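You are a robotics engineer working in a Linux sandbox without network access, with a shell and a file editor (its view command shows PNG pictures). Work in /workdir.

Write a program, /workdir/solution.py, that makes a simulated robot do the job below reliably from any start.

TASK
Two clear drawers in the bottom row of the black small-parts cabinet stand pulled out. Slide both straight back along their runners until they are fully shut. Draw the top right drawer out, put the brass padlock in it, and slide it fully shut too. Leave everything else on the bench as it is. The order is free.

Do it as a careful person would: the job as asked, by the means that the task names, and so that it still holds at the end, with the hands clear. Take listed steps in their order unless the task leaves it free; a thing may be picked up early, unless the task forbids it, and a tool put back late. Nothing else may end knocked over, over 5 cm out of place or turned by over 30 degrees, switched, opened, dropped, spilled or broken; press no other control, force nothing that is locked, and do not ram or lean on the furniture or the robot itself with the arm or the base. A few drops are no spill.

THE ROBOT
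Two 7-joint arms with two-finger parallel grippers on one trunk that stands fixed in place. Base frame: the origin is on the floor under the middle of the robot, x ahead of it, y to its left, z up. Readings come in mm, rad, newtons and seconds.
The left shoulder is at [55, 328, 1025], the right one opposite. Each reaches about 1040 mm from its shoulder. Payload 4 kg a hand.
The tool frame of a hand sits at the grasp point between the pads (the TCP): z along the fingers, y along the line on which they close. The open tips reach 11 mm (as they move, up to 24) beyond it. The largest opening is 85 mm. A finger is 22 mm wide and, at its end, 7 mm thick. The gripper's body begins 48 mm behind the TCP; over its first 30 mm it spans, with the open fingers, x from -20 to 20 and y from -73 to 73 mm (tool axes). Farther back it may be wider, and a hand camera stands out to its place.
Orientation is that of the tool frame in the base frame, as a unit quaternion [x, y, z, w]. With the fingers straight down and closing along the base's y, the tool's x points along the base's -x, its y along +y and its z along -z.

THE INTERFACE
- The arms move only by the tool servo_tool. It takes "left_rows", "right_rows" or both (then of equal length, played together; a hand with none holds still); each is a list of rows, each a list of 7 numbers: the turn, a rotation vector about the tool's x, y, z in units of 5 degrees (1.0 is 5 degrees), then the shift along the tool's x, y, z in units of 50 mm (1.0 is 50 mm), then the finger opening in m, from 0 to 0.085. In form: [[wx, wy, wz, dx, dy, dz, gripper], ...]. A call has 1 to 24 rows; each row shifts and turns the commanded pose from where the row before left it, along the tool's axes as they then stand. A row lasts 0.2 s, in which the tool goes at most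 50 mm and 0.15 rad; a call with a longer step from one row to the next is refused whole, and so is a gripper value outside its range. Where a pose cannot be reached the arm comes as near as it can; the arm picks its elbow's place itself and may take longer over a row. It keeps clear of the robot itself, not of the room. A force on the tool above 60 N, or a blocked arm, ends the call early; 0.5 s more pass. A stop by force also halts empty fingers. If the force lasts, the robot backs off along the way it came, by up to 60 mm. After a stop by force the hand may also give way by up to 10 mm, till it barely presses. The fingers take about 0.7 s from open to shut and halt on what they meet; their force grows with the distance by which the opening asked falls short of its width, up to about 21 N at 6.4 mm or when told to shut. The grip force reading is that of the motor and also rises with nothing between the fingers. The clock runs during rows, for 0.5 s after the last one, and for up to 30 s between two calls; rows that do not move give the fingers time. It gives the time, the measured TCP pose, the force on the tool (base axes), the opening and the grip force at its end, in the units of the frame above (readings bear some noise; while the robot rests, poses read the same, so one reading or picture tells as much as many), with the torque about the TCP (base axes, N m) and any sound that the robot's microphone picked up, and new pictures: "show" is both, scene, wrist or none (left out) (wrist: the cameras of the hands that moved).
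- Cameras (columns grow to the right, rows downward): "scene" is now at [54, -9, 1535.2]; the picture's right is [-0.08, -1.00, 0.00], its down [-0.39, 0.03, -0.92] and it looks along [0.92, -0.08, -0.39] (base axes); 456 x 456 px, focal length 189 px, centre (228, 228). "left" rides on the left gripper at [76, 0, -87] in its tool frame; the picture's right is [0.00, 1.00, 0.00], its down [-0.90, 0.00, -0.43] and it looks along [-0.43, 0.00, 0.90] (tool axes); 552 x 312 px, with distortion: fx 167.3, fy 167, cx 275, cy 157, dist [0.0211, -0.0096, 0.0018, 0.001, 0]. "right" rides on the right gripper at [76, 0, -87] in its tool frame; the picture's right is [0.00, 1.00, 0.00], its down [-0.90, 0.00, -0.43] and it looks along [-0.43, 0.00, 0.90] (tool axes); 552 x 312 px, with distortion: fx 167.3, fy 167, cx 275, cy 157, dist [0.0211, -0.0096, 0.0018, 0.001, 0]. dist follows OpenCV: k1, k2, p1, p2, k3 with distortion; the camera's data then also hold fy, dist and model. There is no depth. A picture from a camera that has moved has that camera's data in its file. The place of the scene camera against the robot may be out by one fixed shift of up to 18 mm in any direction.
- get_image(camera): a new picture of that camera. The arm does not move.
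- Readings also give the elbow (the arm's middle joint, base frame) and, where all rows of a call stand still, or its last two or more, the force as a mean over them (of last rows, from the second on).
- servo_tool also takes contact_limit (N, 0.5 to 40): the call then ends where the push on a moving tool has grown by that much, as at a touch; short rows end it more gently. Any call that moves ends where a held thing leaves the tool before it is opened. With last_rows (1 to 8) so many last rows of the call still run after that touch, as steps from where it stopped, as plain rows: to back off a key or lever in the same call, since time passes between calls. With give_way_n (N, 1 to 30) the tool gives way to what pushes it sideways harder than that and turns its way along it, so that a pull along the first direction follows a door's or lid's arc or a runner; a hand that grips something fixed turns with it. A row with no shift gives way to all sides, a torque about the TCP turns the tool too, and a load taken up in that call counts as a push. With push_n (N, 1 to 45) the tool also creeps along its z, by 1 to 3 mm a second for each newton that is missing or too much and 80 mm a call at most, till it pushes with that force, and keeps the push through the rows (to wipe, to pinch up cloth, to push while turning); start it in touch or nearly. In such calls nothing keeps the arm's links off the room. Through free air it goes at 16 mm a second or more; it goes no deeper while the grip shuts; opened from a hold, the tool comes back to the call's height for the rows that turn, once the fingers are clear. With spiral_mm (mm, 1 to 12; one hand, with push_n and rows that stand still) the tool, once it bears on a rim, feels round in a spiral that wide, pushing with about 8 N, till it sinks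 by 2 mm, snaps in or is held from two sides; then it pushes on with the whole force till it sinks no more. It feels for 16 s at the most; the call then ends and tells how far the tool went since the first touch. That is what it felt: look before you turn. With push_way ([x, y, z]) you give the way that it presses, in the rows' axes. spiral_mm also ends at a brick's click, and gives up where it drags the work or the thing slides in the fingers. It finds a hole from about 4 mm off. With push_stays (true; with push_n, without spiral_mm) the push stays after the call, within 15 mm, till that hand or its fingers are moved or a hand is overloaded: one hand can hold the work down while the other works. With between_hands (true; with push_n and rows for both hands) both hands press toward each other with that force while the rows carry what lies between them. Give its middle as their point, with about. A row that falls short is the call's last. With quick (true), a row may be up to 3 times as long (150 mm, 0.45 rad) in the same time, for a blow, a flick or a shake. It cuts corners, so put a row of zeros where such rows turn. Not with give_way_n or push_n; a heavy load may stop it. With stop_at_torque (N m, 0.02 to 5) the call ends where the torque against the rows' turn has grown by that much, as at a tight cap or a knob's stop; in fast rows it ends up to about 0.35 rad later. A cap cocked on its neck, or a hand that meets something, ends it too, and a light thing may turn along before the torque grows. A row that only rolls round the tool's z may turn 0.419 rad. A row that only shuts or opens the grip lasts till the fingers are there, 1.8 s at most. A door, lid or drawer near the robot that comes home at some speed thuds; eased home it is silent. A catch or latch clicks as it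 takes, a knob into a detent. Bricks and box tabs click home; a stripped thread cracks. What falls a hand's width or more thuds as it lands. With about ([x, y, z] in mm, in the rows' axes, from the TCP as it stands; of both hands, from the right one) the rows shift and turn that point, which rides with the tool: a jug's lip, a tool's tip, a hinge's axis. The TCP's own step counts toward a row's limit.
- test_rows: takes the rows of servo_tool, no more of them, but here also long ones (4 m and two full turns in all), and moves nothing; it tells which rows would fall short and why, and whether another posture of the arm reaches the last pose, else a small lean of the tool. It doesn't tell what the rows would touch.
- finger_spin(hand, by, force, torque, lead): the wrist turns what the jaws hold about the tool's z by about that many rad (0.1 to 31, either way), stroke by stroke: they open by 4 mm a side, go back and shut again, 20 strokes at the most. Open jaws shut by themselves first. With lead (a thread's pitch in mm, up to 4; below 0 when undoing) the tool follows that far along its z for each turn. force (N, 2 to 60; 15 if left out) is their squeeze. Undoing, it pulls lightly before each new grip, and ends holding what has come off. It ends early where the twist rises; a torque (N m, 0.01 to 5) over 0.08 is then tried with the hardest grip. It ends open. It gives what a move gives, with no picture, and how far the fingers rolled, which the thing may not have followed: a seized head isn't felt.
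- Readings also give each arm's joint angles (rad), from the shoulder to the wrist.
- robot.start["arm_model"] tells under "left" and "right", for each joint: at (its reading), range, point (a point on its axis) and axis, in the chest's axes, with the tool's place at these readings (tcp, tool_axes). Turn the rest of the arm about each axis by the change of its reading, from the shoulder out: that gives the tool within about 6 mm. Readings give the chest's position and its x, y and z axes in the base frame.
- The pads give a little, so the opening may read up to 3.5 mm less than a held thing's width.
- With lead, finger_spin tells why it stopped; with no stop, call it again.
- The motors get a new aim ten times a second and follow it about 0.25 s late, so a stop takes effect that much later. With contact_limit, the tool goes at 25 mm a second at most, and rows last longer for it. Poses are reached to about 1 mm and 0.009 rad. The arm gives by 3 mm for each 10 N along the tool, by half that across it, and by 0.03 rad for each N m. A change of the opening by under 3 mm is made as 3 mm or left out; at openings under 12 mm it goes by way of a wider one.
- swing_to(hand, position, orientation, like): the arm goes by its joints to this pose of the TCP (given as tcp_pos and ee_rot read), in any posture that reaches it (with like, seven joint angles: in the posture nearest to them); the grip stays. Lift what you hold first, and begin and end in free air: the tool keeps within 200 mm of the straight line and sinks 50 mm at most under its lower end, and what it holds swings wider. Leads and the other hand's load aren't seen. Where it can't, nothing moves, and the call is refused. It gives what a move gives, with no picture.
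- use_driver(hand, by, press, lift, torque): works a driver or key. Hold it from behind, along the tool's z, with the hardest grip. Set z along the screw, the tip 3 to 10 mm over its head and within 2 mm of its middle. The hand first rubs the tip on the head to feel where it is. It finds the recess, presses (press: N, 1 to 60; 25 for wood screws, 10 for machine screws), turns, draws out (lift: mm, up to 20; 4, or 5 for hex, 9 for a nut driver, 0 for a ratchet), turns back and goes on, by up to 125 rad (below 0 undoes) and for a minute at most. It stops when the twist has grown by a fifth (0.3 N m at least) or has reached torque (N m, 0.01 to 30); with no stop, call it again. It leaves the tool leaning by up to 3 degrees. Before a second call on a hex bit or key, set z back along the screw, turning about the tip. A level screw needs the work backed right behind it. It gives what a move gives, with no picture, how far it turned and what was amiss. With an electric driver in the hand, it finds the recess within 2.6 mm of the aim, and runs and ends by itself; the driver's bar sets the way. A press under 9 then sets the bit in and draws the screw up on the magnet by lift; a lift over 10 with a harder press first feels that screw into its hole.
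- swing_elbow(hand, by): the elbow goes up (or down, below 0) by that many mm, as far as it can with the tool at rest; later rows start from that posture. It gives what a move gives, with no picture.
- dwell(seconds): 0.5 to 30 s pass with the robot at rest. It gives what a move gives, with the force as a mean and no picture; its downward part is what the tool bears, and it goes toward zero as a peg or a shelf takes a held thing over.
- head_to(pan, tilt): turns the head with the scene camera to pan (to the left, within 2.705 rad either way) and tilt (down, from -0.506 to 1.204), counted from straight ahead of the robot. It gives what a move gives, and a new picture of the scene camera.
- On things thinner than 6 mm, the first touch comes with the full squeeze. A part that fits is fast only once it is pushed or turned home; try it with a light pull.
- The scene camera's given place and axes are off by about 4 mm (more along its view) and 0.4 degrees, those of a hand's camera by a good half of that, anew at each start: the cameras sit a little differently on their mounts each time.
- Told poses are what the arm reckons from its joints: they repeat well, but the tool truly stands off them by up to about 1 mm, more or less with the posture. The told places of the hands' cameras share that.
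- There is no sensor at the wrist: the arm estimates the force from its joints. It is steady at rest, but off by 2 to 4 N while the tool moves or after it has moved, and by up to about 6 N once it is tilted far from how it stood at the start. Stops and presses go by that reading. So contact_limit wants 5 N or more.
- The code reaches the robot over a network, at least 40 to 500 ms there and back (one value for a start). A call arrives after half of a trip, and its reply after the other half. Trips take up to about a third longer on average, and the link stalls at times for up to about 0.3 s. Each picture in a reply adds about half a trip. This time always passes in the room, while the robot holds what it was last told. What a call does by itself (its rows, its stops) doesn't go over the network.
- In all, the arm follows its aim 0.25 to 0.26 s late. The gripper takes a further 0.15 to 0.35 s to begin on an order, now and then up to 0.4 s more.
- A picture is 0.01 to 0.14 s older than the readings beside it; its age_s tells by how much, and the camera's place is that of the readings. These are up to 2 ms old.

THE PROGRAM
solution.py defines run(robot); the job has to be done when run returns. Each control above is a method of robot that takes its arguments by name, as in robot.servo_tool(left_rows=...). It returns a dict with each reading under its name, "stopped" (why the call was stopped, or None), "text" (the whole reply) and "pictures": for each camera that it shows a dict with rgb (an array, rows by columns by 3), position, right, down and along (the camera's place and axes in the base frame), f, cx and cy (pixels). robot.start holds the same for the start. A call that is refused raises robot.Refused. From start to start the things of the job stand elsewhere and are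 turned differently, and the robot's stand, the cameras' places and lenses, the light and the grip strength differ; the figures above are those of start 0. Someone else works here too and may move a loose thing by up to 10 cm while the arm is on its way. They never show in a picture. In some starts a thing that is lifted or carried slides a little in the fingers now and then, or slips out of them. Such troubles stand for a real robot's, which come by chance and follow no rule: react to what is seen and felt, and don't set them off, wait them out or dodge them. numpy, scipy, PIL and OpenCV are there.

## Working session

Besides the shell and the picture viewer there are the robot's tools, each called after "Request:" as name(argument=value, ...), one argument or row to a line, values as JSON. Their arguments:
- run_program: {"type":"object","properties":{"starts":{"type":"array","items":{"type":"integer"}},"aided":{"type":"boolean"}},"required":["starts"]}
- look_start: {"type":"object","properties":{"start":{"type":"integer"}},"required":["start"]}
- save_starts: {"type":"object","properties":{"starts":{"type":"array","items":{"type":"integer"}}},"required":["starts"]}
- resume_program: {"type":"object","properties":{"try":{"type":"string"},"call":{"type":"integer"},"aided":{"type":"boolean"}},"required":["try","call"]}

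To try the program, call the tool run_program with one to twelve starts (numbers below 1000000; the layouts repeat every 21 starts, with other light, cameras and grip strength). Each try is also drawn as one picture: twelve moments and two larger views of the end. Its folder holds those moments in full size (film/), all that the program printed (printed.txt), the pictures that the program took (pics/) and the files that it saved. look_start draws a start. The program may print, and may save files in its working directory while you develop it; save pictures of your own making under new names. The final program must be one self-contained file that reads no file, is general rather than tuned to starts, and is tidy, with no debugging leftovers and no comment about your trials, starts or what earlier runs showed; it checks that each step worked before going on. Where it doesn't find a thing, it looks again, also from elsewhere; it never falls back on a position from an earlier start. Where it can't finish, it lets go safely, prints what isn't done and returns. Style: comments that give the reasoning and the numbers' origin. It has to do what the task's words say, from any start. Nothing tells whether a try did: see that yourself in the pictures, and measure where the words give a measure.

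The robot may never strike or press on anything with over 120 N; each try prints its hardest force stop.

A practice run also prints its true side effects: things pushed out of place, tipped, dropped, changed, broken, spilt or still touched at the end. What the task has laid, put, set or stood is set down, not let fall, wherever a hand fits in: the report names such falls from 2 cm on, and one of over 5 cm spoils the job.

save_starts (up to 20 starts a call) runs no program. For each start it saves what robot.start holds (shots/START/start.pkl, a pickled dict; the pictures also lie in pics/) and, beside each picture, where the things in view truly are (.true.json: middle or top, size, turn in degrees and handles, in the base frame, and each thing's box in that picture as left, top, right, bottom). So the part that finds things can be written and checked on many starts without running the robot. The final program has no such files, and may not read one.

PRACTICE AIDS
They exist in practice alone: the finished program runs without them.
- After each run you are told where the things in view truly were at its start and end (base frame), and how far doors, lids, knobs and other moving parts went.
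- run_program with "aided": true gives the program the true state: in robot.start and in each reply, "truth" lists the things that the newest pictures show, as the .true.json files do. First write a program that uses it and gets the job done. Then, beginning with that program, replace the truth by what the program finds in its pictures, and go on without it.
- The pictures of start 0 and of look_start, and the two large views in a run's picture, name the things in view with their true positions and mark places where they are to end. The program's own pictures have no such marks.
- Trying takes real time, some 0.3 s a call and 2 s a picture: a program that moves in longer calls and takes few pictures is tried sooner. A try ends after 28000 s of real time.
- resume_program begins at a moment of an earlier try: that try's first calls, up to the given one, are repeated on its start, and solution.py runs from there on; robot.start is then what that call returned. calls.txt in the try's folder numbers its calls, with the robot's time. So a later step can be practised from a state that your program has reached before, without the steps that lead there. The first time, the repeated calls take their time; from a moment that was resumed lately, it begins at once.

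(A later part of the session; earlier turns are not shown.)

Request:
run_program(
  starts=[168,169,170,171,172,173,174,175,176,177],
  aided=false,
)

```text
start 168: the program ran to its end; ended at 300 s after 100 calls; force stops 0; side effects: none; picture: runs/028_start168/film.png
truly, at the start (base frame, mm): bottom left fixings cabinet drawer middle [900.0, -101.0, 909.0], slid to 100.0 (shut 0.0, open 125.0); bottom second fixings cabinet drawer middle [832.0, -169.0, 909.0], slid to 100.0 (shut 0.0, open 125.0); top right fixings cabinet drawer middle [765.0, -377.0, 1128.0], slid to 0.0 (shut 0.0, open 125.0); padlock middle [870.0, 272.0, 887.0], turned 134.0 degrees; top right fixings cabinet drawer inside top [767.0, -378.0, 1111.0], turned -135.0 degrees; torch middle [458.0, -62.0, 902.0], turned -130.0 degrees; second right fixings cabinet drawer middle [765.0, -377.0, 1055.0], slid to 0.0 (shut 0.0, open 125.0); third right fixings cabinet drawer middle [765.0, -377.0, 982.0], slid to 0.0 (shut 0.0, open 125.0); safety goggles middle [629.0, -34.0, 917.0], turned -115.0 degrees
truly, at the end (base frame, mm): bottom left fixings cabinet drawer middle [971.0, -171.0, 909.0], slid to -0.0 (shut 0.0, open 125.0); bottom second fixings cabinet drawer middle [903.0, -240.0, 909.0], slid to -0.0 (shut 0.0, open 125.0); top right fixings cabinet drawer middle [765.0, -377.0, 1128.0], slid to -0.0 (shut 0.0, open 125.0); padlock middle [747.0, -361.0, 1118.0], turned 46.0 degrees; top right fixings cabinet drawer inside top [767.0, -378.0, 1111.0], turned -135.0 degrees
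truly, parts that move: bottom left fixings cabinet drawer slides from 0 (shut) to 125 (open) mm: 100 at the start, -0 to 100 on the way, -0 at the end; bottom second fixings cabinet drawer slides from 0 (shut) to 125 (open) mm: 100 at the start, -0 to 100 on the way, -0 at the end; top right fixings cabinet drawer slides from 0 (shut) to 125 (open) mm: 0 at the start, 0 to 124.8 on the way, -0 at the end; second right fixings cabinet drawer slides from 0 (shut) to 125 (open) mm: 0 at the start, 0 to 0 on the way, 0 at the end; third right fixings cabinet drawer slides from 0 (shut) to 125 (open) mm: 0 at the start, 0 to 0 on the way, 0 at the end; second third fixings cabinet drawer slides from 0 (shut) to 125 (open) mm: 0 at the start, 0 to 0 on the way, 0 at the end; top third fixings cabinet drawer slides from 0 (shut) to 125 (open) mm: 0 at the start, 0 to 0 on the way, 0 at the end; third third fixings cabinet drawer slides from 0 (shut) to 125 (open) mm: 0 at the start, 0 to 0 on the way, 0 at the end

start 169: the program ran to its end; ended at 385 s after 132 calls; force stops 0; side effects: none; picture: runs/028_start169/film.png
truly, at the start (base frame, mm): bottom left fixings cabinet drawer middle [908.0, -35.0, 909.0], slid to 100.0 (shut 0.0, open 125.0); bottom second fixings cabinet drawer middle [908.0, -132.0, 909.0], slid to 100.0 (shut 0.0, open 125.0); top right fixings cabinet drawer middle [1008.0, -326.0, 1128.0], slid to 0.0 (shut 0.0, open 125.0); padlock middle [654.0, 254.0, 887.0], turned 38.0 degrees; torch middle [568.0, -320.0, 902.0], turned -85.0 degrees; seventeen millimetre socket middle [598.0, 380.0, 902.0], turned 60.0 degrees; thirteen millimetre socket middle [598.0, 420.0, 902.0], turned 30.0 degrees; pencil middle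 [564.0, 200.0, 884.0], turned -75.0 degrees; eight millimetre socket middle [598.0, 460.0, 902.0], turned 0.0 degrees; safety goggles middle [669.0, -179.0, 917.0], turned -70.0 degrees
truly, at the end (base frame, mm): bottom left fixings cabinet drawer middle [1008.0, -34.0, 909.0], slid to -0.0 (shut 0.0, open 125.0); bottom second fixings cabinet drawer middle [1008.0, -132.0, 909.0], slid to -0.0 (shut 0.0, open 125.0); top right fixings cabinet drawer middle [1008.0, -326.0, 1128.0], slid to -0.0 (shut 0.0, open 125.0); padlock middle [982.0, -325.0, 1118.0], turned 90.0 degrees; top right fixings cabinet drawer inside top [1010.0, -326.0, 1111.0], turned -90.0 degrees
truly, parts that move: bottom left fixings cabinet drawer slides from 0 (shut) to 125 (open) mm: 100 at the start, -0 to 100 on the way, -0 at the end; bottom second fixings cabinet drawer slides from 0 (shut) to 125 (open) mm: 100 at the start, -0 to 100 on the way, -0 at the end; top right fixings cabinet drawer slides from 0 (shut) to 125 (open) mm: 0 at the start, 0 to 124.8 on the way, -0 at the end; top third fixings cabinet drawer slides from 0 (shut) to 125 (open) mm: 0 at the start, 0 to 0 on the way, 0 at the end; top second fixings cabinet drawer slides from 0 (shut) to 125 (open) mm: 0 at the start, 0 to 0 on the way, 0 at the end; second third fixings cabinet drawer slides from 0 (shut) to 125 (open) mm: 0 at the start, 0 to 0 on the way, 0 at the end; second second fixings cabinet drawer slides from 0 (shut) to 125 (open) mm: 0 at the start, 0 to 0 on the way, 0 at the end; third third fixings cabinet drawer slides from 0 (shut) to 125 (open) mm: 0 at the start, 0 to 0 on the way, 0 at the end

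start 170: the program ran to its end; ended at 435 s after 149 calls; force stops 0; side effects: none; picture: runs/028_start170/film.png
truly, at the start (base frame, mm): bottom left fixings cabinet drawer middle [830.0, -454.0, 909.0], slid to 100.0 (shut 0.0, open 125.0); bottom second fixings cabinet drawer middle [761.0, -523.0, 909.0], slid to 100.0 (shut 0.0, open 125.0); top right fixings cabinet drawer middle [695.0, -731.0, 1128.0], slid to 0.0 (shut 0.0, open 125.0); padlock middle [948.0, -88.0, 887.0], turned -159.0 degrees; torch middle [388.0, -416.0, 902.0], turned -130.0 degrees; safety goggles middle [559.0, -388.0, 917.0], turned -115.0 degrees
truly, at the end (base frame, mm): bottom left fixings cabinet drawer middle [900.0, -525.0, 909.0], slid to -0.0 (shut 0.0, open 125.0); bottom second fixings cabinet drawer middle [832.0, -594.0, 909.0], slid to -0.0 (shut 0.0, open 125.0); top right fixings cabinet drawer middle [695.0, -731.0, 1128.0], slid to -0.0 (shut 0.0, open 125.0); padlock middle [690.0, -726.0, 1118.0], turned -134.0 degrees; top right fixings cabinet drawer inside top [696.0, -732.0, 1111.0], turned -135.0 degrees
truly, parts that move: bottom left fixings cabinet drawer slides from 0 (shut) to 125 (open) mm: 100 at the start, -0 to 100 on the way, -0 at the end; bottom second fixings cabinet drawer slides from 0 (shut) to 125 (open) mm: 100 at the start, -0 to 100 on the way, -0 at the end; top right fixings cabinet drawer slides from 0 (shut) to 125 (open) mm: 0 at the start, 0 to 124.8 on the way, -0 at the end; second third fixings cabinet drawer slides from 0 (shut) to 125 (open) mm: 0 at the start, 0 to 0 on the way, 0 at the end; top third fixings cabinet drawer slides from 0 (shut) to 125 (open) mm: 0 at the start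, 0 to 0 on the way, 0 at the end; second second fixings cabinet drawer slides from 0 (shut) to 125 (open) mm: 0 at the start, 0 to 0 on the way, 0 at the end; top second fixings cabinet drawer slides from 0 (shut) to 125 (open) mm: 0 at the start, 0 to 0 on the way, 0 at the end; third third fixings cabinet drawer slides from 0 (shut) to 125 (open) mm: 0 at the start, 0 to 0 on the way, 0 at the end

start 171: the program ran to its end; ended at 356 s after 124 calls; force stops 0; side effects: none; picture: runs/028_start171/film.png
truly, at the start (base frame, mm): bottom left fixings cabinet drawer middle [830.0, -101.0, 909.0], slid to 100.0 (shut 0.0, open 125.0); bottom second fixings cabinet drawer middle [761.0, -169.0, 909.0], slid to 100.0 (shut 0.0, open 125.0); top right fixings cabinet drawer middle [695.0, -377.0, 1128.0], slid to 0.0 (shut 0.0, open 125.0); padlock middle [957.0, 319.0, 887.0], turned -151.0 degrees; top right fixings cabinet drawer inside top [696.0, -378.0, 1111.0], turned -135.0 degrees; second right fixings cabinet drawer middle [695.0, -377.0, 1055.0], slid to 0.0 (shut 0.0, open 125.0); torch middle [388.0, -62.0, 902.0], turned -130.0 degrees; third right fixings cabinet drawer middle [695.0, -377.0, 982.0], slid to 0.0 (shut 0.0, open 125.0); top third fixings cabinet drawer middle [763.0, -309.0, 1128.0], slid to 0.0 (shut 0.0, open 125.0); bottom right fixings cabinet drawer middle [695.0, -377.0, 909.0], slid to 0.0 (shut 0.0, open 125.0); second third fixings cabinet drawer middle [763.0, -309.0, 1055.0], slid to 0.0 (shut 0.0, open 125.0); safety goggles middle [559.0, -34.0, 917.0], turned -115.0 degrees; third third fixings cabinet drawer middle [763.0, -309.0, 982.0], slid to 0.0 (shut 0.0, open 125.0); folding rule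 middle [801.0, -278.0, 1197.0], turned -137.0 degrees; bottom third fixings cabinet drawer middle [763.0, -309.0, 909.0], slid to 0.0 (shut 0.0, open 125.0)
truly, at the end (base frame, mm): bottom left fixings cabinet drawer middle [900.0, -171.0, 909.0], slid to -0.0 (shut 0.0, open 125.0); bottom second fixings cabinet drawer middle [832.0, -240.0, 909.0], slid to -0.0 (shut 0.0, open 125.0); top right fixings cabinet drawer middle [695.0, -377.0, 1128.0], slid to -0.0 (shut 0.0, open 125.0); padlock middle [682.0, -366.0, 1118.0], turned 44.0 degrees; top right fixings cabinet drawer inside top [696.0, -378.0, 1111.0], turned -135.0 degrees
truly, parts that move: bottom left fixings cabinet drawer slides from 0 (shut) to 125 (open) mm: 100 at the start, -0 to 100 on the way, -0 at the end; bottom second fixings cabinet drawer slides from 0 (shut) to 125 (open) mm: 100 at the start, -0 to 100 on the way, -0 at the end; top right fixings cabinet drawer slides from 0 (shut) to 125 (open) mm: 0 at the start, 0 to 124.8 on the way, -0 at the end; second right fixings cabinet drawer slides from 0 (shut) to 125 (open) mm: 0 at the start, 0 to 0 on the way, 0 at the end; third right fixings cabinet drawer slides from 0 (shut) to 125 (open) mm: 0 at the start, 0 to 0 on the way, 0 at the end; top third fixings cabinet drawer slides from 0 (shut) to 125 (open) mm: 0 at the start, 0 to 0 on the way, 0 at the end; bottom right fixings cabinet drawer slides from 0 (shut) to 125 (open) mm: 0 at the start, 0 to 0 on the way, 0 at the end; second third fixings cabinet drawer slides from 0 (shut) to 125 (open) mm: 0 at the start, 0 to 0 on the way, 0 at the end

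start 172: the program ran to its end; ended at 292 s after 89 calls; force stops 0; side effects: none; picture: runs/028_start172/film.png
truly, at the start (base frame, mm): bottom left fixings cabinet drawer middle [830.0, -30.0, 909.0], slid to 100.0 (shut 0.0, open 125.0); bottom second fixings cabinet drawer middle [761.0, -99.0, 909.0], slid to 100.0 (shut 0.0, open 125.0); top right fixings cabinet drawer middle [695.0, -306.0, 1128.0], slid to 0.0 (shut 0.0, open 125.0); second right fixings cabinet drawer middle [695.0, -306.0, 1055.0], slid to 0.0 (shut 0.0, open 125.0); third right fixings cabinet drawer middle [695.0, -306.0, 982.0], slid to 0.0 (shut 0.0, open 125.0); safety goggles middle [559.0, 36.0, 917.0], turned -115.0 degrees; bottom right fixings cabinet drawer middle [695.0, -306.0, 909.0], slid to 0.0 (shut 0.0, open 125.0); top third fixings cabinet drawer middle [763.0, -238.0, 1128.0], slid to 0.0 (shut 0.0, open 125.0); torch middle [388.0, 8.0, 902.0], turned -130.0 degrees; second third fixings cabinet drawer middle [763.0, -238.0, 1055.0], slid to 0.0 (shut 0.0, open 125.0); mug middle [710.0, 225.0, 927.0], turned -105.0 degrees; third third fixings cabinet drawer middle [763.0, -238.0, 982.0], slid to 0.0 (shut 0.0, open 125.0); pencil middle [723.0, 408.0, 884.0], turned -120.0 degrees
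truly, at the end (base frame, mm): bottom left fixings cabinet drawer middle [900.0, -101.0, 909.0], slid to -0.0 (shut 0.0, open 125.0); bottom second fixings cabinet drawer middle [832.0, -169.0, 909.0], slid to -0.0 (shut 0.0, open 125.0); top right fixings cabinet drawer middle [695.0, -306.0, 1128.0], slid to -0.0 (shut 0.0, open 125.0); padlock middle [690.0, -300.0, 1118.0], turned -135.0 degrees; top right fixings cabinet drawer inside top [696.0, -308.0, 1111.0], turned -135.0 degrees
truly, parts that move: bottom left fixings cabinet drawer slides from 0 (shut) to 125 (open) mm: 100 at the start, -0 to 100 on the way, -0 at the end; bottom second fixings cabinet drawer slides from 0 (shut) to 125 (open) mm: 100 at the start, -0 to 100 on the way, -0 at the end; top right fixings cabinet drawer slides from 0 (shut) to 125 (open) mm: 0 at the start, 0 to 124.8 on the way, -0 at the end; second right fixings cabinet drawer slides from 0 (shut) to 125 (open) mm: 0 at the start, 0 to 0 on the way, 0 at the end; third right fixings cabinet drawer slides from 0 (shut) to 125 (open) mm: 0 at the start, 0 to 0 on the way, 0 at the end; bottom right fixings cabinet drawer slides from 0 (shut) to 125 (open) mm: 0 at the start, 0 to 0 on the way, 0 at the end; top third fixings cabinet drawer slides from 0 (shut) to 125 (open) mm: 0 at the start, 0 to 0 on the way, 0 at the end; second third fixings cabinet drawer slides from 0 (shut) to 125 (open) mm: 0 at the start, 0 to 0 on the way, 0 at the end

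start 173: the program ran to its end; ended at 298 s after 103 calls; force stops 0; side effects: none; picture: runs/028_start173/film.png
truly, at the start (base frame, mm): bottom left fixings cabinet drawer middle [908.0, -135.0, 909.0], slid to 100.0 (shut 0.0, open 125.0); bottom second fixings cabinet drawer middle [908.0, -232.0, 909.0], slid to 100.0 (shut 0.0, open 125.0); top right fixings cabinet drawer middle [1008.0, -426.0, 1128.0], slid to 0.0 (shut 0.0, open 125.0); padlock middle [638.0, 92.0, 887.0], turned 90.0 degrees; top right fixings cabinet drawer inside top [1010.0, -426.0, 1111.0], turned -90.0 degrees; torch middle [568.0, -420.0, 902.0], turned -85.0 degrees; thirteen millimetre socket middle [598.0, 320.0, 902.0], turned 30.0 degrees; eight millimetre socket middle [598.0, 360.0, 902.0], turned 0.0 degrees; seventeen millimetre socket middle [598.0, 280.0, 902.0], turned 60.0 degrees; safety goggles middle [669.0, -279.0, 917.0], turned -70.0 degrees; pencil middle [535.0, 100.0, 884.0], turned -75.0 degrees; spring clamp middle [726.0, 295.0, 892.0], turned -100.0 degrees; wooden mallet middle [695.0, 620.0, 910.0], turned -88.0 degrees
truly, at the end (base frame, mm): bottom left fixings cabinet drawer middle [1008.0, -135.0, 909.0], slid to -0.0 (shut 0.0, open 125.0); bottom second fixings cabinet drawer middle [1008.0, -232.0, 909.0], slid to -0.0 (shut 0.0, open 125.0); top right fixings cabinet drawer middle [1008.0, -426.0, 1128.0], slid to -0.0 (shut 0.0, open 125.0); padlock middle [973.0, -422.0, 1118.0], turned 87.0 degrees; top right fixings cabinet drawer inside top [1010.0, -426.0, 1111.0], turned -90.0 degrees
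truly, parts that move: bottom left fixings cabinet drawer slides from 0 (shut) to 125 (open) mm: 100 at the start, -0 to 100 on the way, -0 at the end; bottom second fixings cabinet drawer slides from 0 (shut) to 125 (open) mm: 100 at the start, -0 to 100 on the way, -0 at the end; top right fixings cabinet drawer slides from 0 (shut) to 125 (open) mm: 0 at the start, 0 to 124.8 on the way, -0 at the end; top second fixings cabinet drawer slides from 0 (shut) to 125 (open) mm: 0 at the start, 0 to 0 on the way, 0 at the end; top third fixings cabinet drawer slides from 0 (shut) to 125 (open) mm: 0 at the start, 0 to 0 on the way, 0 at the end; second second fixings cabinet drawer slides from 0 (shut) to 125 (open) mm: 0 at the start, 0 to 0 on the way, 0 at the end; second third fixings cabinet drawer slides from 0 (shut) to 125 (open) mm: 0 at the start, 0 to 0 on the way, 0 at the end; third second fixings cabinet drawer slides from 0 (shut) to 125 (open) mm: 0 at the start, 0 to 0 on the way, 0 at the end

start 174: the program ran to its end; ended at 300 s after 105 calls; force stops 0; side effects: none; picture: runs/028_start174/film.png
truly, at the start (base frame, mm): bottom left fixings cabinet drawer middle [908.0, 65.0, 909.0], slid to 100.0 (shut 0.0, open 125.0); bottom second fixings cabinet drawer middle [908.0, -32.0, 909.0], slid to 100.0 (shut 0.0, open 125.0); top right fixings cabinet drawer middle [1008.0, -226.0, 1128.0], slid to 0.0 (shut 0.0, open 125.0); padlock middle [677.0, 339.0, 887.0], turned -81.0 degrees; top right fixings cabinet drawer inside top [1010.0, -226.0, 1111.0], turned -90.0 degrees; torch middle [568.0, -220.0, 902.0], turned -85.0 degrees; pencil middle [598.0, 340.0, 884.0], turned -75.0 degrees; seventeen millimetre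 socket middle [598.0, 480.0, 902.0], turned 60.0 degrees; thirteen millimetre socket middle [598.0, 520.0, 902.0], turned 30.0 degrees; eight millimetre socket middle [598.0, 560.0, 902.0], turned 0.0 degrees; mug middle [718.0, 200.0, 927.0], turned -60.0 degrees; safety goggles middle [669.0, -79.0, 917.0], turned -70.0 degrees
truly, at the end (base frame, mm): bottom left fixings cabinet drawer middle [1008.0, 65.0, 909.0], slid to -0.0 (shut 0.0, open 125.0); bottom second fixings cabinet drawer middle [1008.0, -32.0, 909.0], slid to -0.0 (shut 0.0, open 125.0); top right fixings cabinet drawer middle [1008.0, -226.0, 1128.0], slid to -0.0 (shut 0.0, open 125.0); padlock middle [1013.0, -231.0, 1118.0], turned -102.0 degrees; top right fixings cabinet drawer inside top [1010.0, -226.0, 1111.0], turned -90.0 degrees
truly, parts that move: bottom left fixings cabinet drawer slides from 0 (shut) to 125 (open) mm: 100 at the start, -0 to 100 on the way, -0 at the end; bottom second fixings cabinet drawer slides from 0 (shut) to 125 (open) mm: 100 at the start, -0 to 100 on the way, -0 at the end; top right fixings cabinet drawer slides from 0 (shut) to 125 (open) mm: 0 at the start, 0 to 124.8 on the way, -0 at the end; second third fixings cabinet drawer slides from 0 (shut) to 125 (open) mm: 0 at the start, 0 to 0 on the way, 0 at the end; top third fixings cabinet drawer slides from 0 (shut) to 125 (open) mm: 0 at the start, 0 to 0 on the way, 0 at the end; second second fixings cabinet drawer slides from 0 (shut) to 125 (open) mm: 0 at the start, 0 to 0 on the way, 0 at the end; top second fixings cabinet drawer slides from 0 (shut) to 125 (open) mm: 0 at the start, 0 to 0 on the way, 0 at the end; third third fixings cabinet drawer slides from 0 (shut) to 125 (open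) mm: 0 at the start, 0 to 0 on the way, 0 at the end

start 175: the program ran to its end; ended at 309 s after 101 calls; force stops 0; side effects: none; picture: runs/028_start175/film.png
truly, at the start (base frame, mm): bottom left fixings cabinet drawer middle [908.0, 165.0, 909.0], slid to 100.0 (shut 0.0, open 125.0); bottom second fixings cabinet drawer middle [908.0, 68.0, 909.0], slid to 100.0 (shut 0.0, open 125.0); top right fixings cabinet drawer middle [1008.0, -126.0, 1128.0], slid to 0.0 (shut 0.0, open 125.0); padlock middle [599.0, 463.0, 887.0], turned -147.0 degrees; top right fixings cabinet drawer inside top [1010.0, -126.0, 1111.0], turned -90.0 degrees; pencil middle [499.0, 400.0, 884.0], turned -75.0 degrees; mug middle [619.0, 260.0, 927.0], turned -60.0 degrees; torch middle [568.0, -120.0, 902.0], turned -85.0 degrees; seventeen millimetre socket middle [598.0, 580.0, 902.0], turned 60.0 degrees; tape measure middle [729.0, 380.0, 913.0], turned -40.0 degrees; thirteen millimetre socket middle [598.0, 620.0, 902.0], turned 30.0 degrees
truly, at the end (base frame, mm): bottom left fixings cabinet drawer middle [1008.0, 165.0, 909.0], slid to -0.0 (shut 0.0, open 125.0); bottom second fixings cabinet drawer middle [1008.0, 68.0, 909.0], slid to -0.0 (shut 0.0, open 125.0); top right fixings cabinet drawer middle [1008.0, -126.0, 1128.0], slid to -0.0 (shut 0.0, open 125.0); padlock middle [972.0, -120.0, 1118.0], turned 79.0 degrees; top right fixings cabinet drawer inside top [1010.0, -126.0, 1111.0], turned -90.0 degrees
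truly, parts that move: bottom left fixings cabinet drawer slides from 0 (shut) to 125 (open) mm: 100 at the start, -0 to 100 on the way, -0 at the end; bottom second fixings cabinet drawer slides from 0 (shut) to 125 (open) mm: 100 at the start, -0 to 100 on the way, -0 at the end; top right fixings cabinet drawer slides from 0 (shut) to 125 (open) mm: 0 at the start, 0 to 124.8 on the way, -0 at the end; second second fixings cabinet drawer slides from 0 (shut) to 125 (open) mm: 0 at the start, 0 to 0 on the way, 0 at the end; top second fixings cabinet drawer slides from 0 (shut) to 125 (open) mm: 0 at the start, 0 to 0 on the way, 0 at the end; second third fixings cabinet drawer slides from 0 (shut) to 125 (open) mm: 0 at the start, 0 to 0 on the way, 0 at the end; top third fixings cabinet drawer slides from 0 (shut) to 125 (open) mm: 0 at the start, 0 to 0 on the way, 0 at the end; third second fixings cabinet drawer slides from 0 (shut) to 125 (open) mm: 0 at the start, 0 to 0 on the way, 0 at the end

start 176: the program ran to its end; ended at 323 s after 107 calls; force stops 0; side effects: none; picture: runs/028_start176/film.png
truly, at the start (base frame, mm): bottom left fixings cabinet drawer middle [900.0, -30.0, 909.0], slid to 100.0 (shut 0.0, open 125.0); bottom second fixings cabinet drawer middle [832.0, -99.0, 909.0], slid to 100.0 (shut 0.0, open 125.0); top right fixings cabinet drawer middle [765.0, -306.0, 1128.0], slid to 0.0 (shut 0.0, open 125.0); padlock middle [868.0, 296.0, 887.0], turned 25.0 degrees; top right fixings cabinet drawer inside top [767.0, -308.0, 1111.0], turned -135.0 degrees; second right fixings cabinet drawer middle [765.0, -306.0, 1055.0], slid to 0.0 (shut 0.0, open 125.0); third right fixings cabinet drawer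 middle [765.0, -306.0, 982.0], slid to 0.0 (shut 0.0, open 125.0); bottom right fixings cabinet drawer middle [765.0, -306.0, 909.0], slid to 0.0 (shut 0.0, open 125.0); top third fixings cabinet drawer middle [834.0, -238.0, 1128.0], slid to 0.0 (shut 0.0, open 125.0); second third fixings cabinet drawer middle [834.0, -238.0, 1055.0], slid to 0.0 (shut 0.0, open 125.0); third third fixings cabinet drawer middle [834.0, -238.0, 982.0], slid to 0.0 (shut 0.0, open 125.0); folding rule middle [872.0, -207.0, 1197.0], turned -137.0 degrees; torch middle [458.0, 8.0, 902.0], turned -130.0 degrees; bottom third fixings cabinet drawer middle [834.0, -238.0, 909.0], slid to 0.0 (shut 0.0, open 125.0); safety goggles middle [629.0, 36.0, 917.0], turned -115.0 degrees; top second fixings cabinet drawer middle [903.0, -169.0, 1128.0], slid to 0.0 (shut 0.0, open 125.0)
truly, at the end (base frame, mm): bottom left fixings cabinet drawer middle [971.0, -101.0, 909.0], slid to -0.0 (shut 0.0, open 125.0); bottom second fixings cabinet drawer middle [903.0, -169.0, 909.0], slid to -0.0 (shut 0.0, open 125.0); top right fixings cabinet drawer middle [765.0, -306.0, 1128.0], slid to -0.0 (shut 0.0, open 125.0); padlock middle [747.0, -291.0, 1118.0], turned 43.0 degrees; top right fixings cabinet drawer inside top [767.0, -308.0, 1111.0], turned -135.0 degrees
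truly, parts that move: bottom left fixings cabinet drawer slides from 0 (shut) to 125 (open) mm: 100 at the start, -0 to 100 on the way, -0 at the end; bottom second fixings cabinet drawer slides from 0 (shut) to 125 (open) mm: 100 at the start, -0 to 100 on the way, -0 at the end; top right fixings cabinet drawer slides from 0 (shut) to 125 (open) mm: 0 at the start, 0 to 124.8 on the way, -0 at the end; second right fixings cabinet drawer slides from 0 (shut) to 125 (open) mm: 0 at the start, 0 to 0 on the way, 0 at the end; third right fixings cabinet drawer slides from 0 (shut) to 125 (open) mm: 0 at the start, 0 to 0 on the way, 0 at the end; bottom right fixings cabinet drawer slides from 0 (shut) to 125 (open) mm: 0 at the start, 0 to 0 on the way, 0 at the end; top third fixings cabinet drawer slides from 0 (shut) to 125 (open) mm: 0 at the start, 0 to 0 on the way, 0 at the end; second third fixings cabinet drawer slides from 0 (shut) to 125 (open) mm: 0 at the start, 0 to 0 on the way, 0 at the end

start 177: the program ran to its end; ended at 353 s after 119 calls; force stops 0; side effects: none; picture: runs/028_start177/film.png
truly, at the start (base frame, mm): bottom left fixings cabinet drawer middle [830.0, -101.0, 909.0], slid to 100.0 (shut 0.0, open 125.0); bottom second fixings cabinet drawer middle [761.0, -169.0, 909.0], slid to 100.0 (shut 0.0, open 125.0); top right fixings cabinet drawer middle [695.0, -377.0, 1128.0], slid to 0.0 (shut 0.0, open 125.0); padlock middle [947.0, 306.0, 887.0], turned 115.0 degrees; second right fixings cabinet drawer middle [695.0, -377.0, 1055.0], slid to 0.0 (shut 0.0, open 125.0); third right fixings cabinet drawer middle [695.0, -377.0, 982.0], slid to 0.0 (shut 0.0, open 125.0); top third fixings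 cabinet drawer middle [763.0, -309.0, 1128.0], slid to 0.0 (shut 0.0, open 125.0); second third fixings cabinet drawer middle [763.0, -309.0, 1055.0], slid to 0.0 (shut 0.0, open 125.0); bottom right fixings cabinet drawer middle [695.0, -377.0, 909.0], slid to 0.0 (shut 0.0, open 125.0); third third fixings cabinet drawer middle [763.0, -309.0, 982.0], slid to 0.0 (shut 0.0, open 125.0); folding rule middle [801.0, -278.0, 1197.0], turned -137.0 degrees; bottom third fixings cabinet drawer middle [763.0, -309.0, 909.0], slid to 0.0 (shut 0.0, open 125.0); top second fixings cabinet drawer middle [832.0, -240.0, 1128.0], slid to 0.0 (shut 0.0, open 125.0); second second fixings cabinet drawer middle [832.0, -240.0, 1055.0], slid to 0.0 (shut 0.0, open 125.0); torch middle [388.0, -62.0, 902.0], turned -130.0 degrees; third second fixings cabinet drawer middle [832.0, -240.0, 982.0], slid to 0.0 (shut 0.0, open 125.0)
truly, at the end (base frame, mm): bottom left fixings cabinet drawer middle [900.0, -171.0, 909.0], slid to -0.0 (shut 0.0, open 125.0); bottom second fixings cabinet drawer middle [832.0, -240.0, 909.0], slid to -0.0 (shut 0.0, open 125.0); top right fixings cabinet drawer middle [695.0, -377.0, 1128.0], slid to -0.0 (shut 0.0, open 125.0); padlock middle [701.0, -382.0, 1118.0], turned -135.0 degrees; top right fixings cabinet drawer inside top [696.0, -378.0, 1111.0], turned -135.0 degrees
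truly, parts that move: bottom left fixings cabinet drawer slides from 0 (shut) to 125 (open) mm: 100 at the start, -0 to 100 on the way, -0 at the end; bottom second fixings cabinet drawer slides from 0 (shut) to 125 (open) mm: 100 at the start, -0 to 100 on the way, -0 at the end; top right fixings cabinet drawer slides from 0 (shut) to 125 (open) mm: 0 at the start, 0 to 124.8 on the way, -0 at the end; second right fixings cabinet drawer slides from 0 (shut) to 125 (open) mm: 0 at the start, 0 to 0 on the way, 0 at the end; third right fixings cabinet drawer slides from 0 (shut) to 125 (open) mm: 0 at the start, 0 to 0 on the way, 0 at the end; top third fixings cabinet drawer slides from 0 (shut) to 125 (open) mm: 0 at the start, 0 to 0 on the way, 0 at the end; second third fixings cabinet drawer slides from 0 (shut) to 125 (open) mm: 0 at the start, 0 to 0 on the way, 0 at the end; bottom right fixings cabinet drawer slides from 0 (shut) to 125 (open) mm: 0 at the start, 0 to 0 on the way, 0 at the end
```

```bash
cd /workdir && for d in runs/028_*; do echo "$d slips=$(grep -c 'left the tool' $d/calls.txt) thud=$(grep -ci thud $d/calls.txt) printed=[$(cat $d/printed.txt)]"; done; head -c 1200 runs/028_start170/calls.txt; ls runs/028_start170
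```

```text
runs/028_start168 slips=0 thud=0 printed=[]
runs/028_start169 slips=0 thud=0 printed=[]
runs/028_start170 slips=0 thud=0 printed=[]
runs/028_start171 slips=0 thud=0 printed=[]
runs/028_start172 slips=0 thud=0 printed=[]
runs/028_start173 slips=0 thud=0 printed=[]
runs/028_start174 slips=0 thud=0 printed=[]
runs/028_start175 slips=0 thud=0 printed=[]
runs/028_start176 slips=0 thud=0 printed=[]
runs/028_start177 slips=0 thud=0 printed=[]
1 8.0 s swing_to
2 8.3 s get_image
3 17.6 s swing_to
4 17.9 s get_image
5 19.5 s get_image
6 20.1 s get_image
7 20.7 s get_image
8 35.3 s swing_to
9 42.1 s swing_to
10 42.5 s get_image
11 53.8 s swing_to
12 57.2 s swing_to
13 57.6 s get_image
14 61.9 s swing_to
15 62.3 s get_image
16 66.8 s swing_to
17 67.1 s get_image
18 71.2 s servo_tool
19 77.0 s swing_to
20 79.4 s swing_to
21 80.7 s servo_tool
22 86.6 s servo_tool
23 88.4 s servo_tool
24 90.0 s servo_tool
25 91.3 s servo_tool
26 92.9 s servo_tool
27 96.3 s swing_to
28 98.1 s servo_tool
29 104.3 s servo_tool
30 105.9 s servo_tool
31 107.5 s servo_tool
32 108.8 s servo_tool
33 110.2 s servo_tool
34 117.1 s swing_to
35 122.0 s swing_to
36 124.1 s servo_tool
37 124.5 s get_image
38 131.3 s swing_to
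39 136.5 s swing_to
40 137.5 s servo_tool
41 140.2 s servo_tool
42 142.3 s servo_tool
43 148.6 s servo_tool
44 150.0 s servo_tool
45 151.6 s servo_tool
46 153.1 s servo_tool
47 154.3 s servo_tool
48 179.4 s swing_to
49 184.3 s swing_to
50 185.3 s servo_tool
51 185.7 s get_image
52 188.6 s servo_tool
53 191.0 s servo_tool
54 193.5 s servo_tool
55 195.3 s servo_tool
56 196.3 s servo_tool
57 198.3 s servo_tool
58 199.7 s servo_tool
59 205.4calls.txt
film
film.png
pics
printed.txt
solution.py
```

View /workdir/runs/028_start170/film.png

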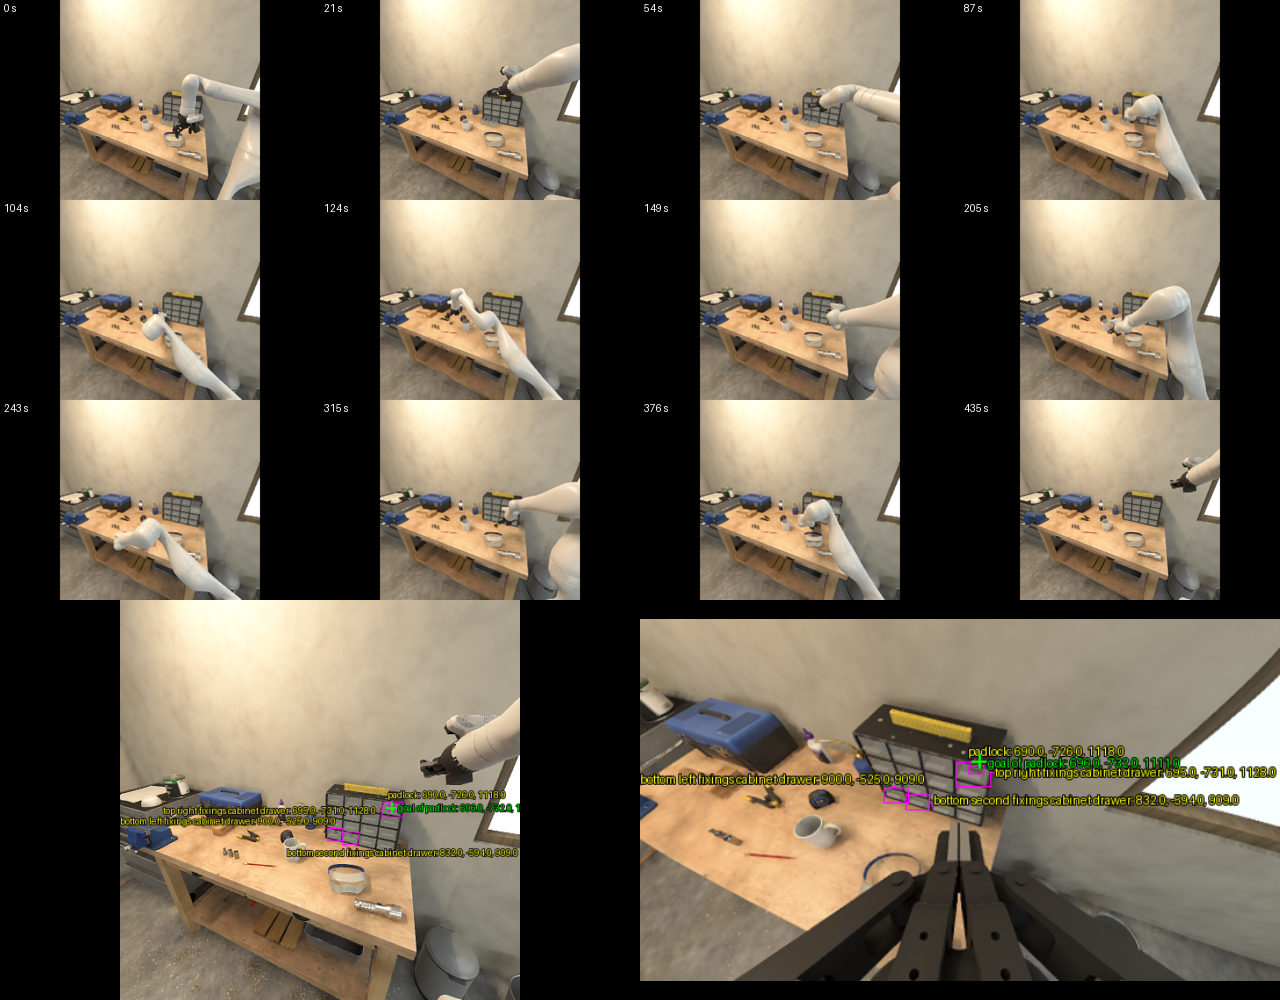

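```bash
cd /workdir && grep -vE "^[0-9]+ [0-9.]+ s [a-z_]+$" runs/027_start159/calls.txt | head -8; echo ---; grep -c "left the tool" runs/027_start159/calls.txt; echo ---; for d in runs/028_*; do grep -vE "^[0-9]+ [0-9.]+ s [a-z_]+$" $d/calls.txt | head -3; done
```

```text
---
0
---
```

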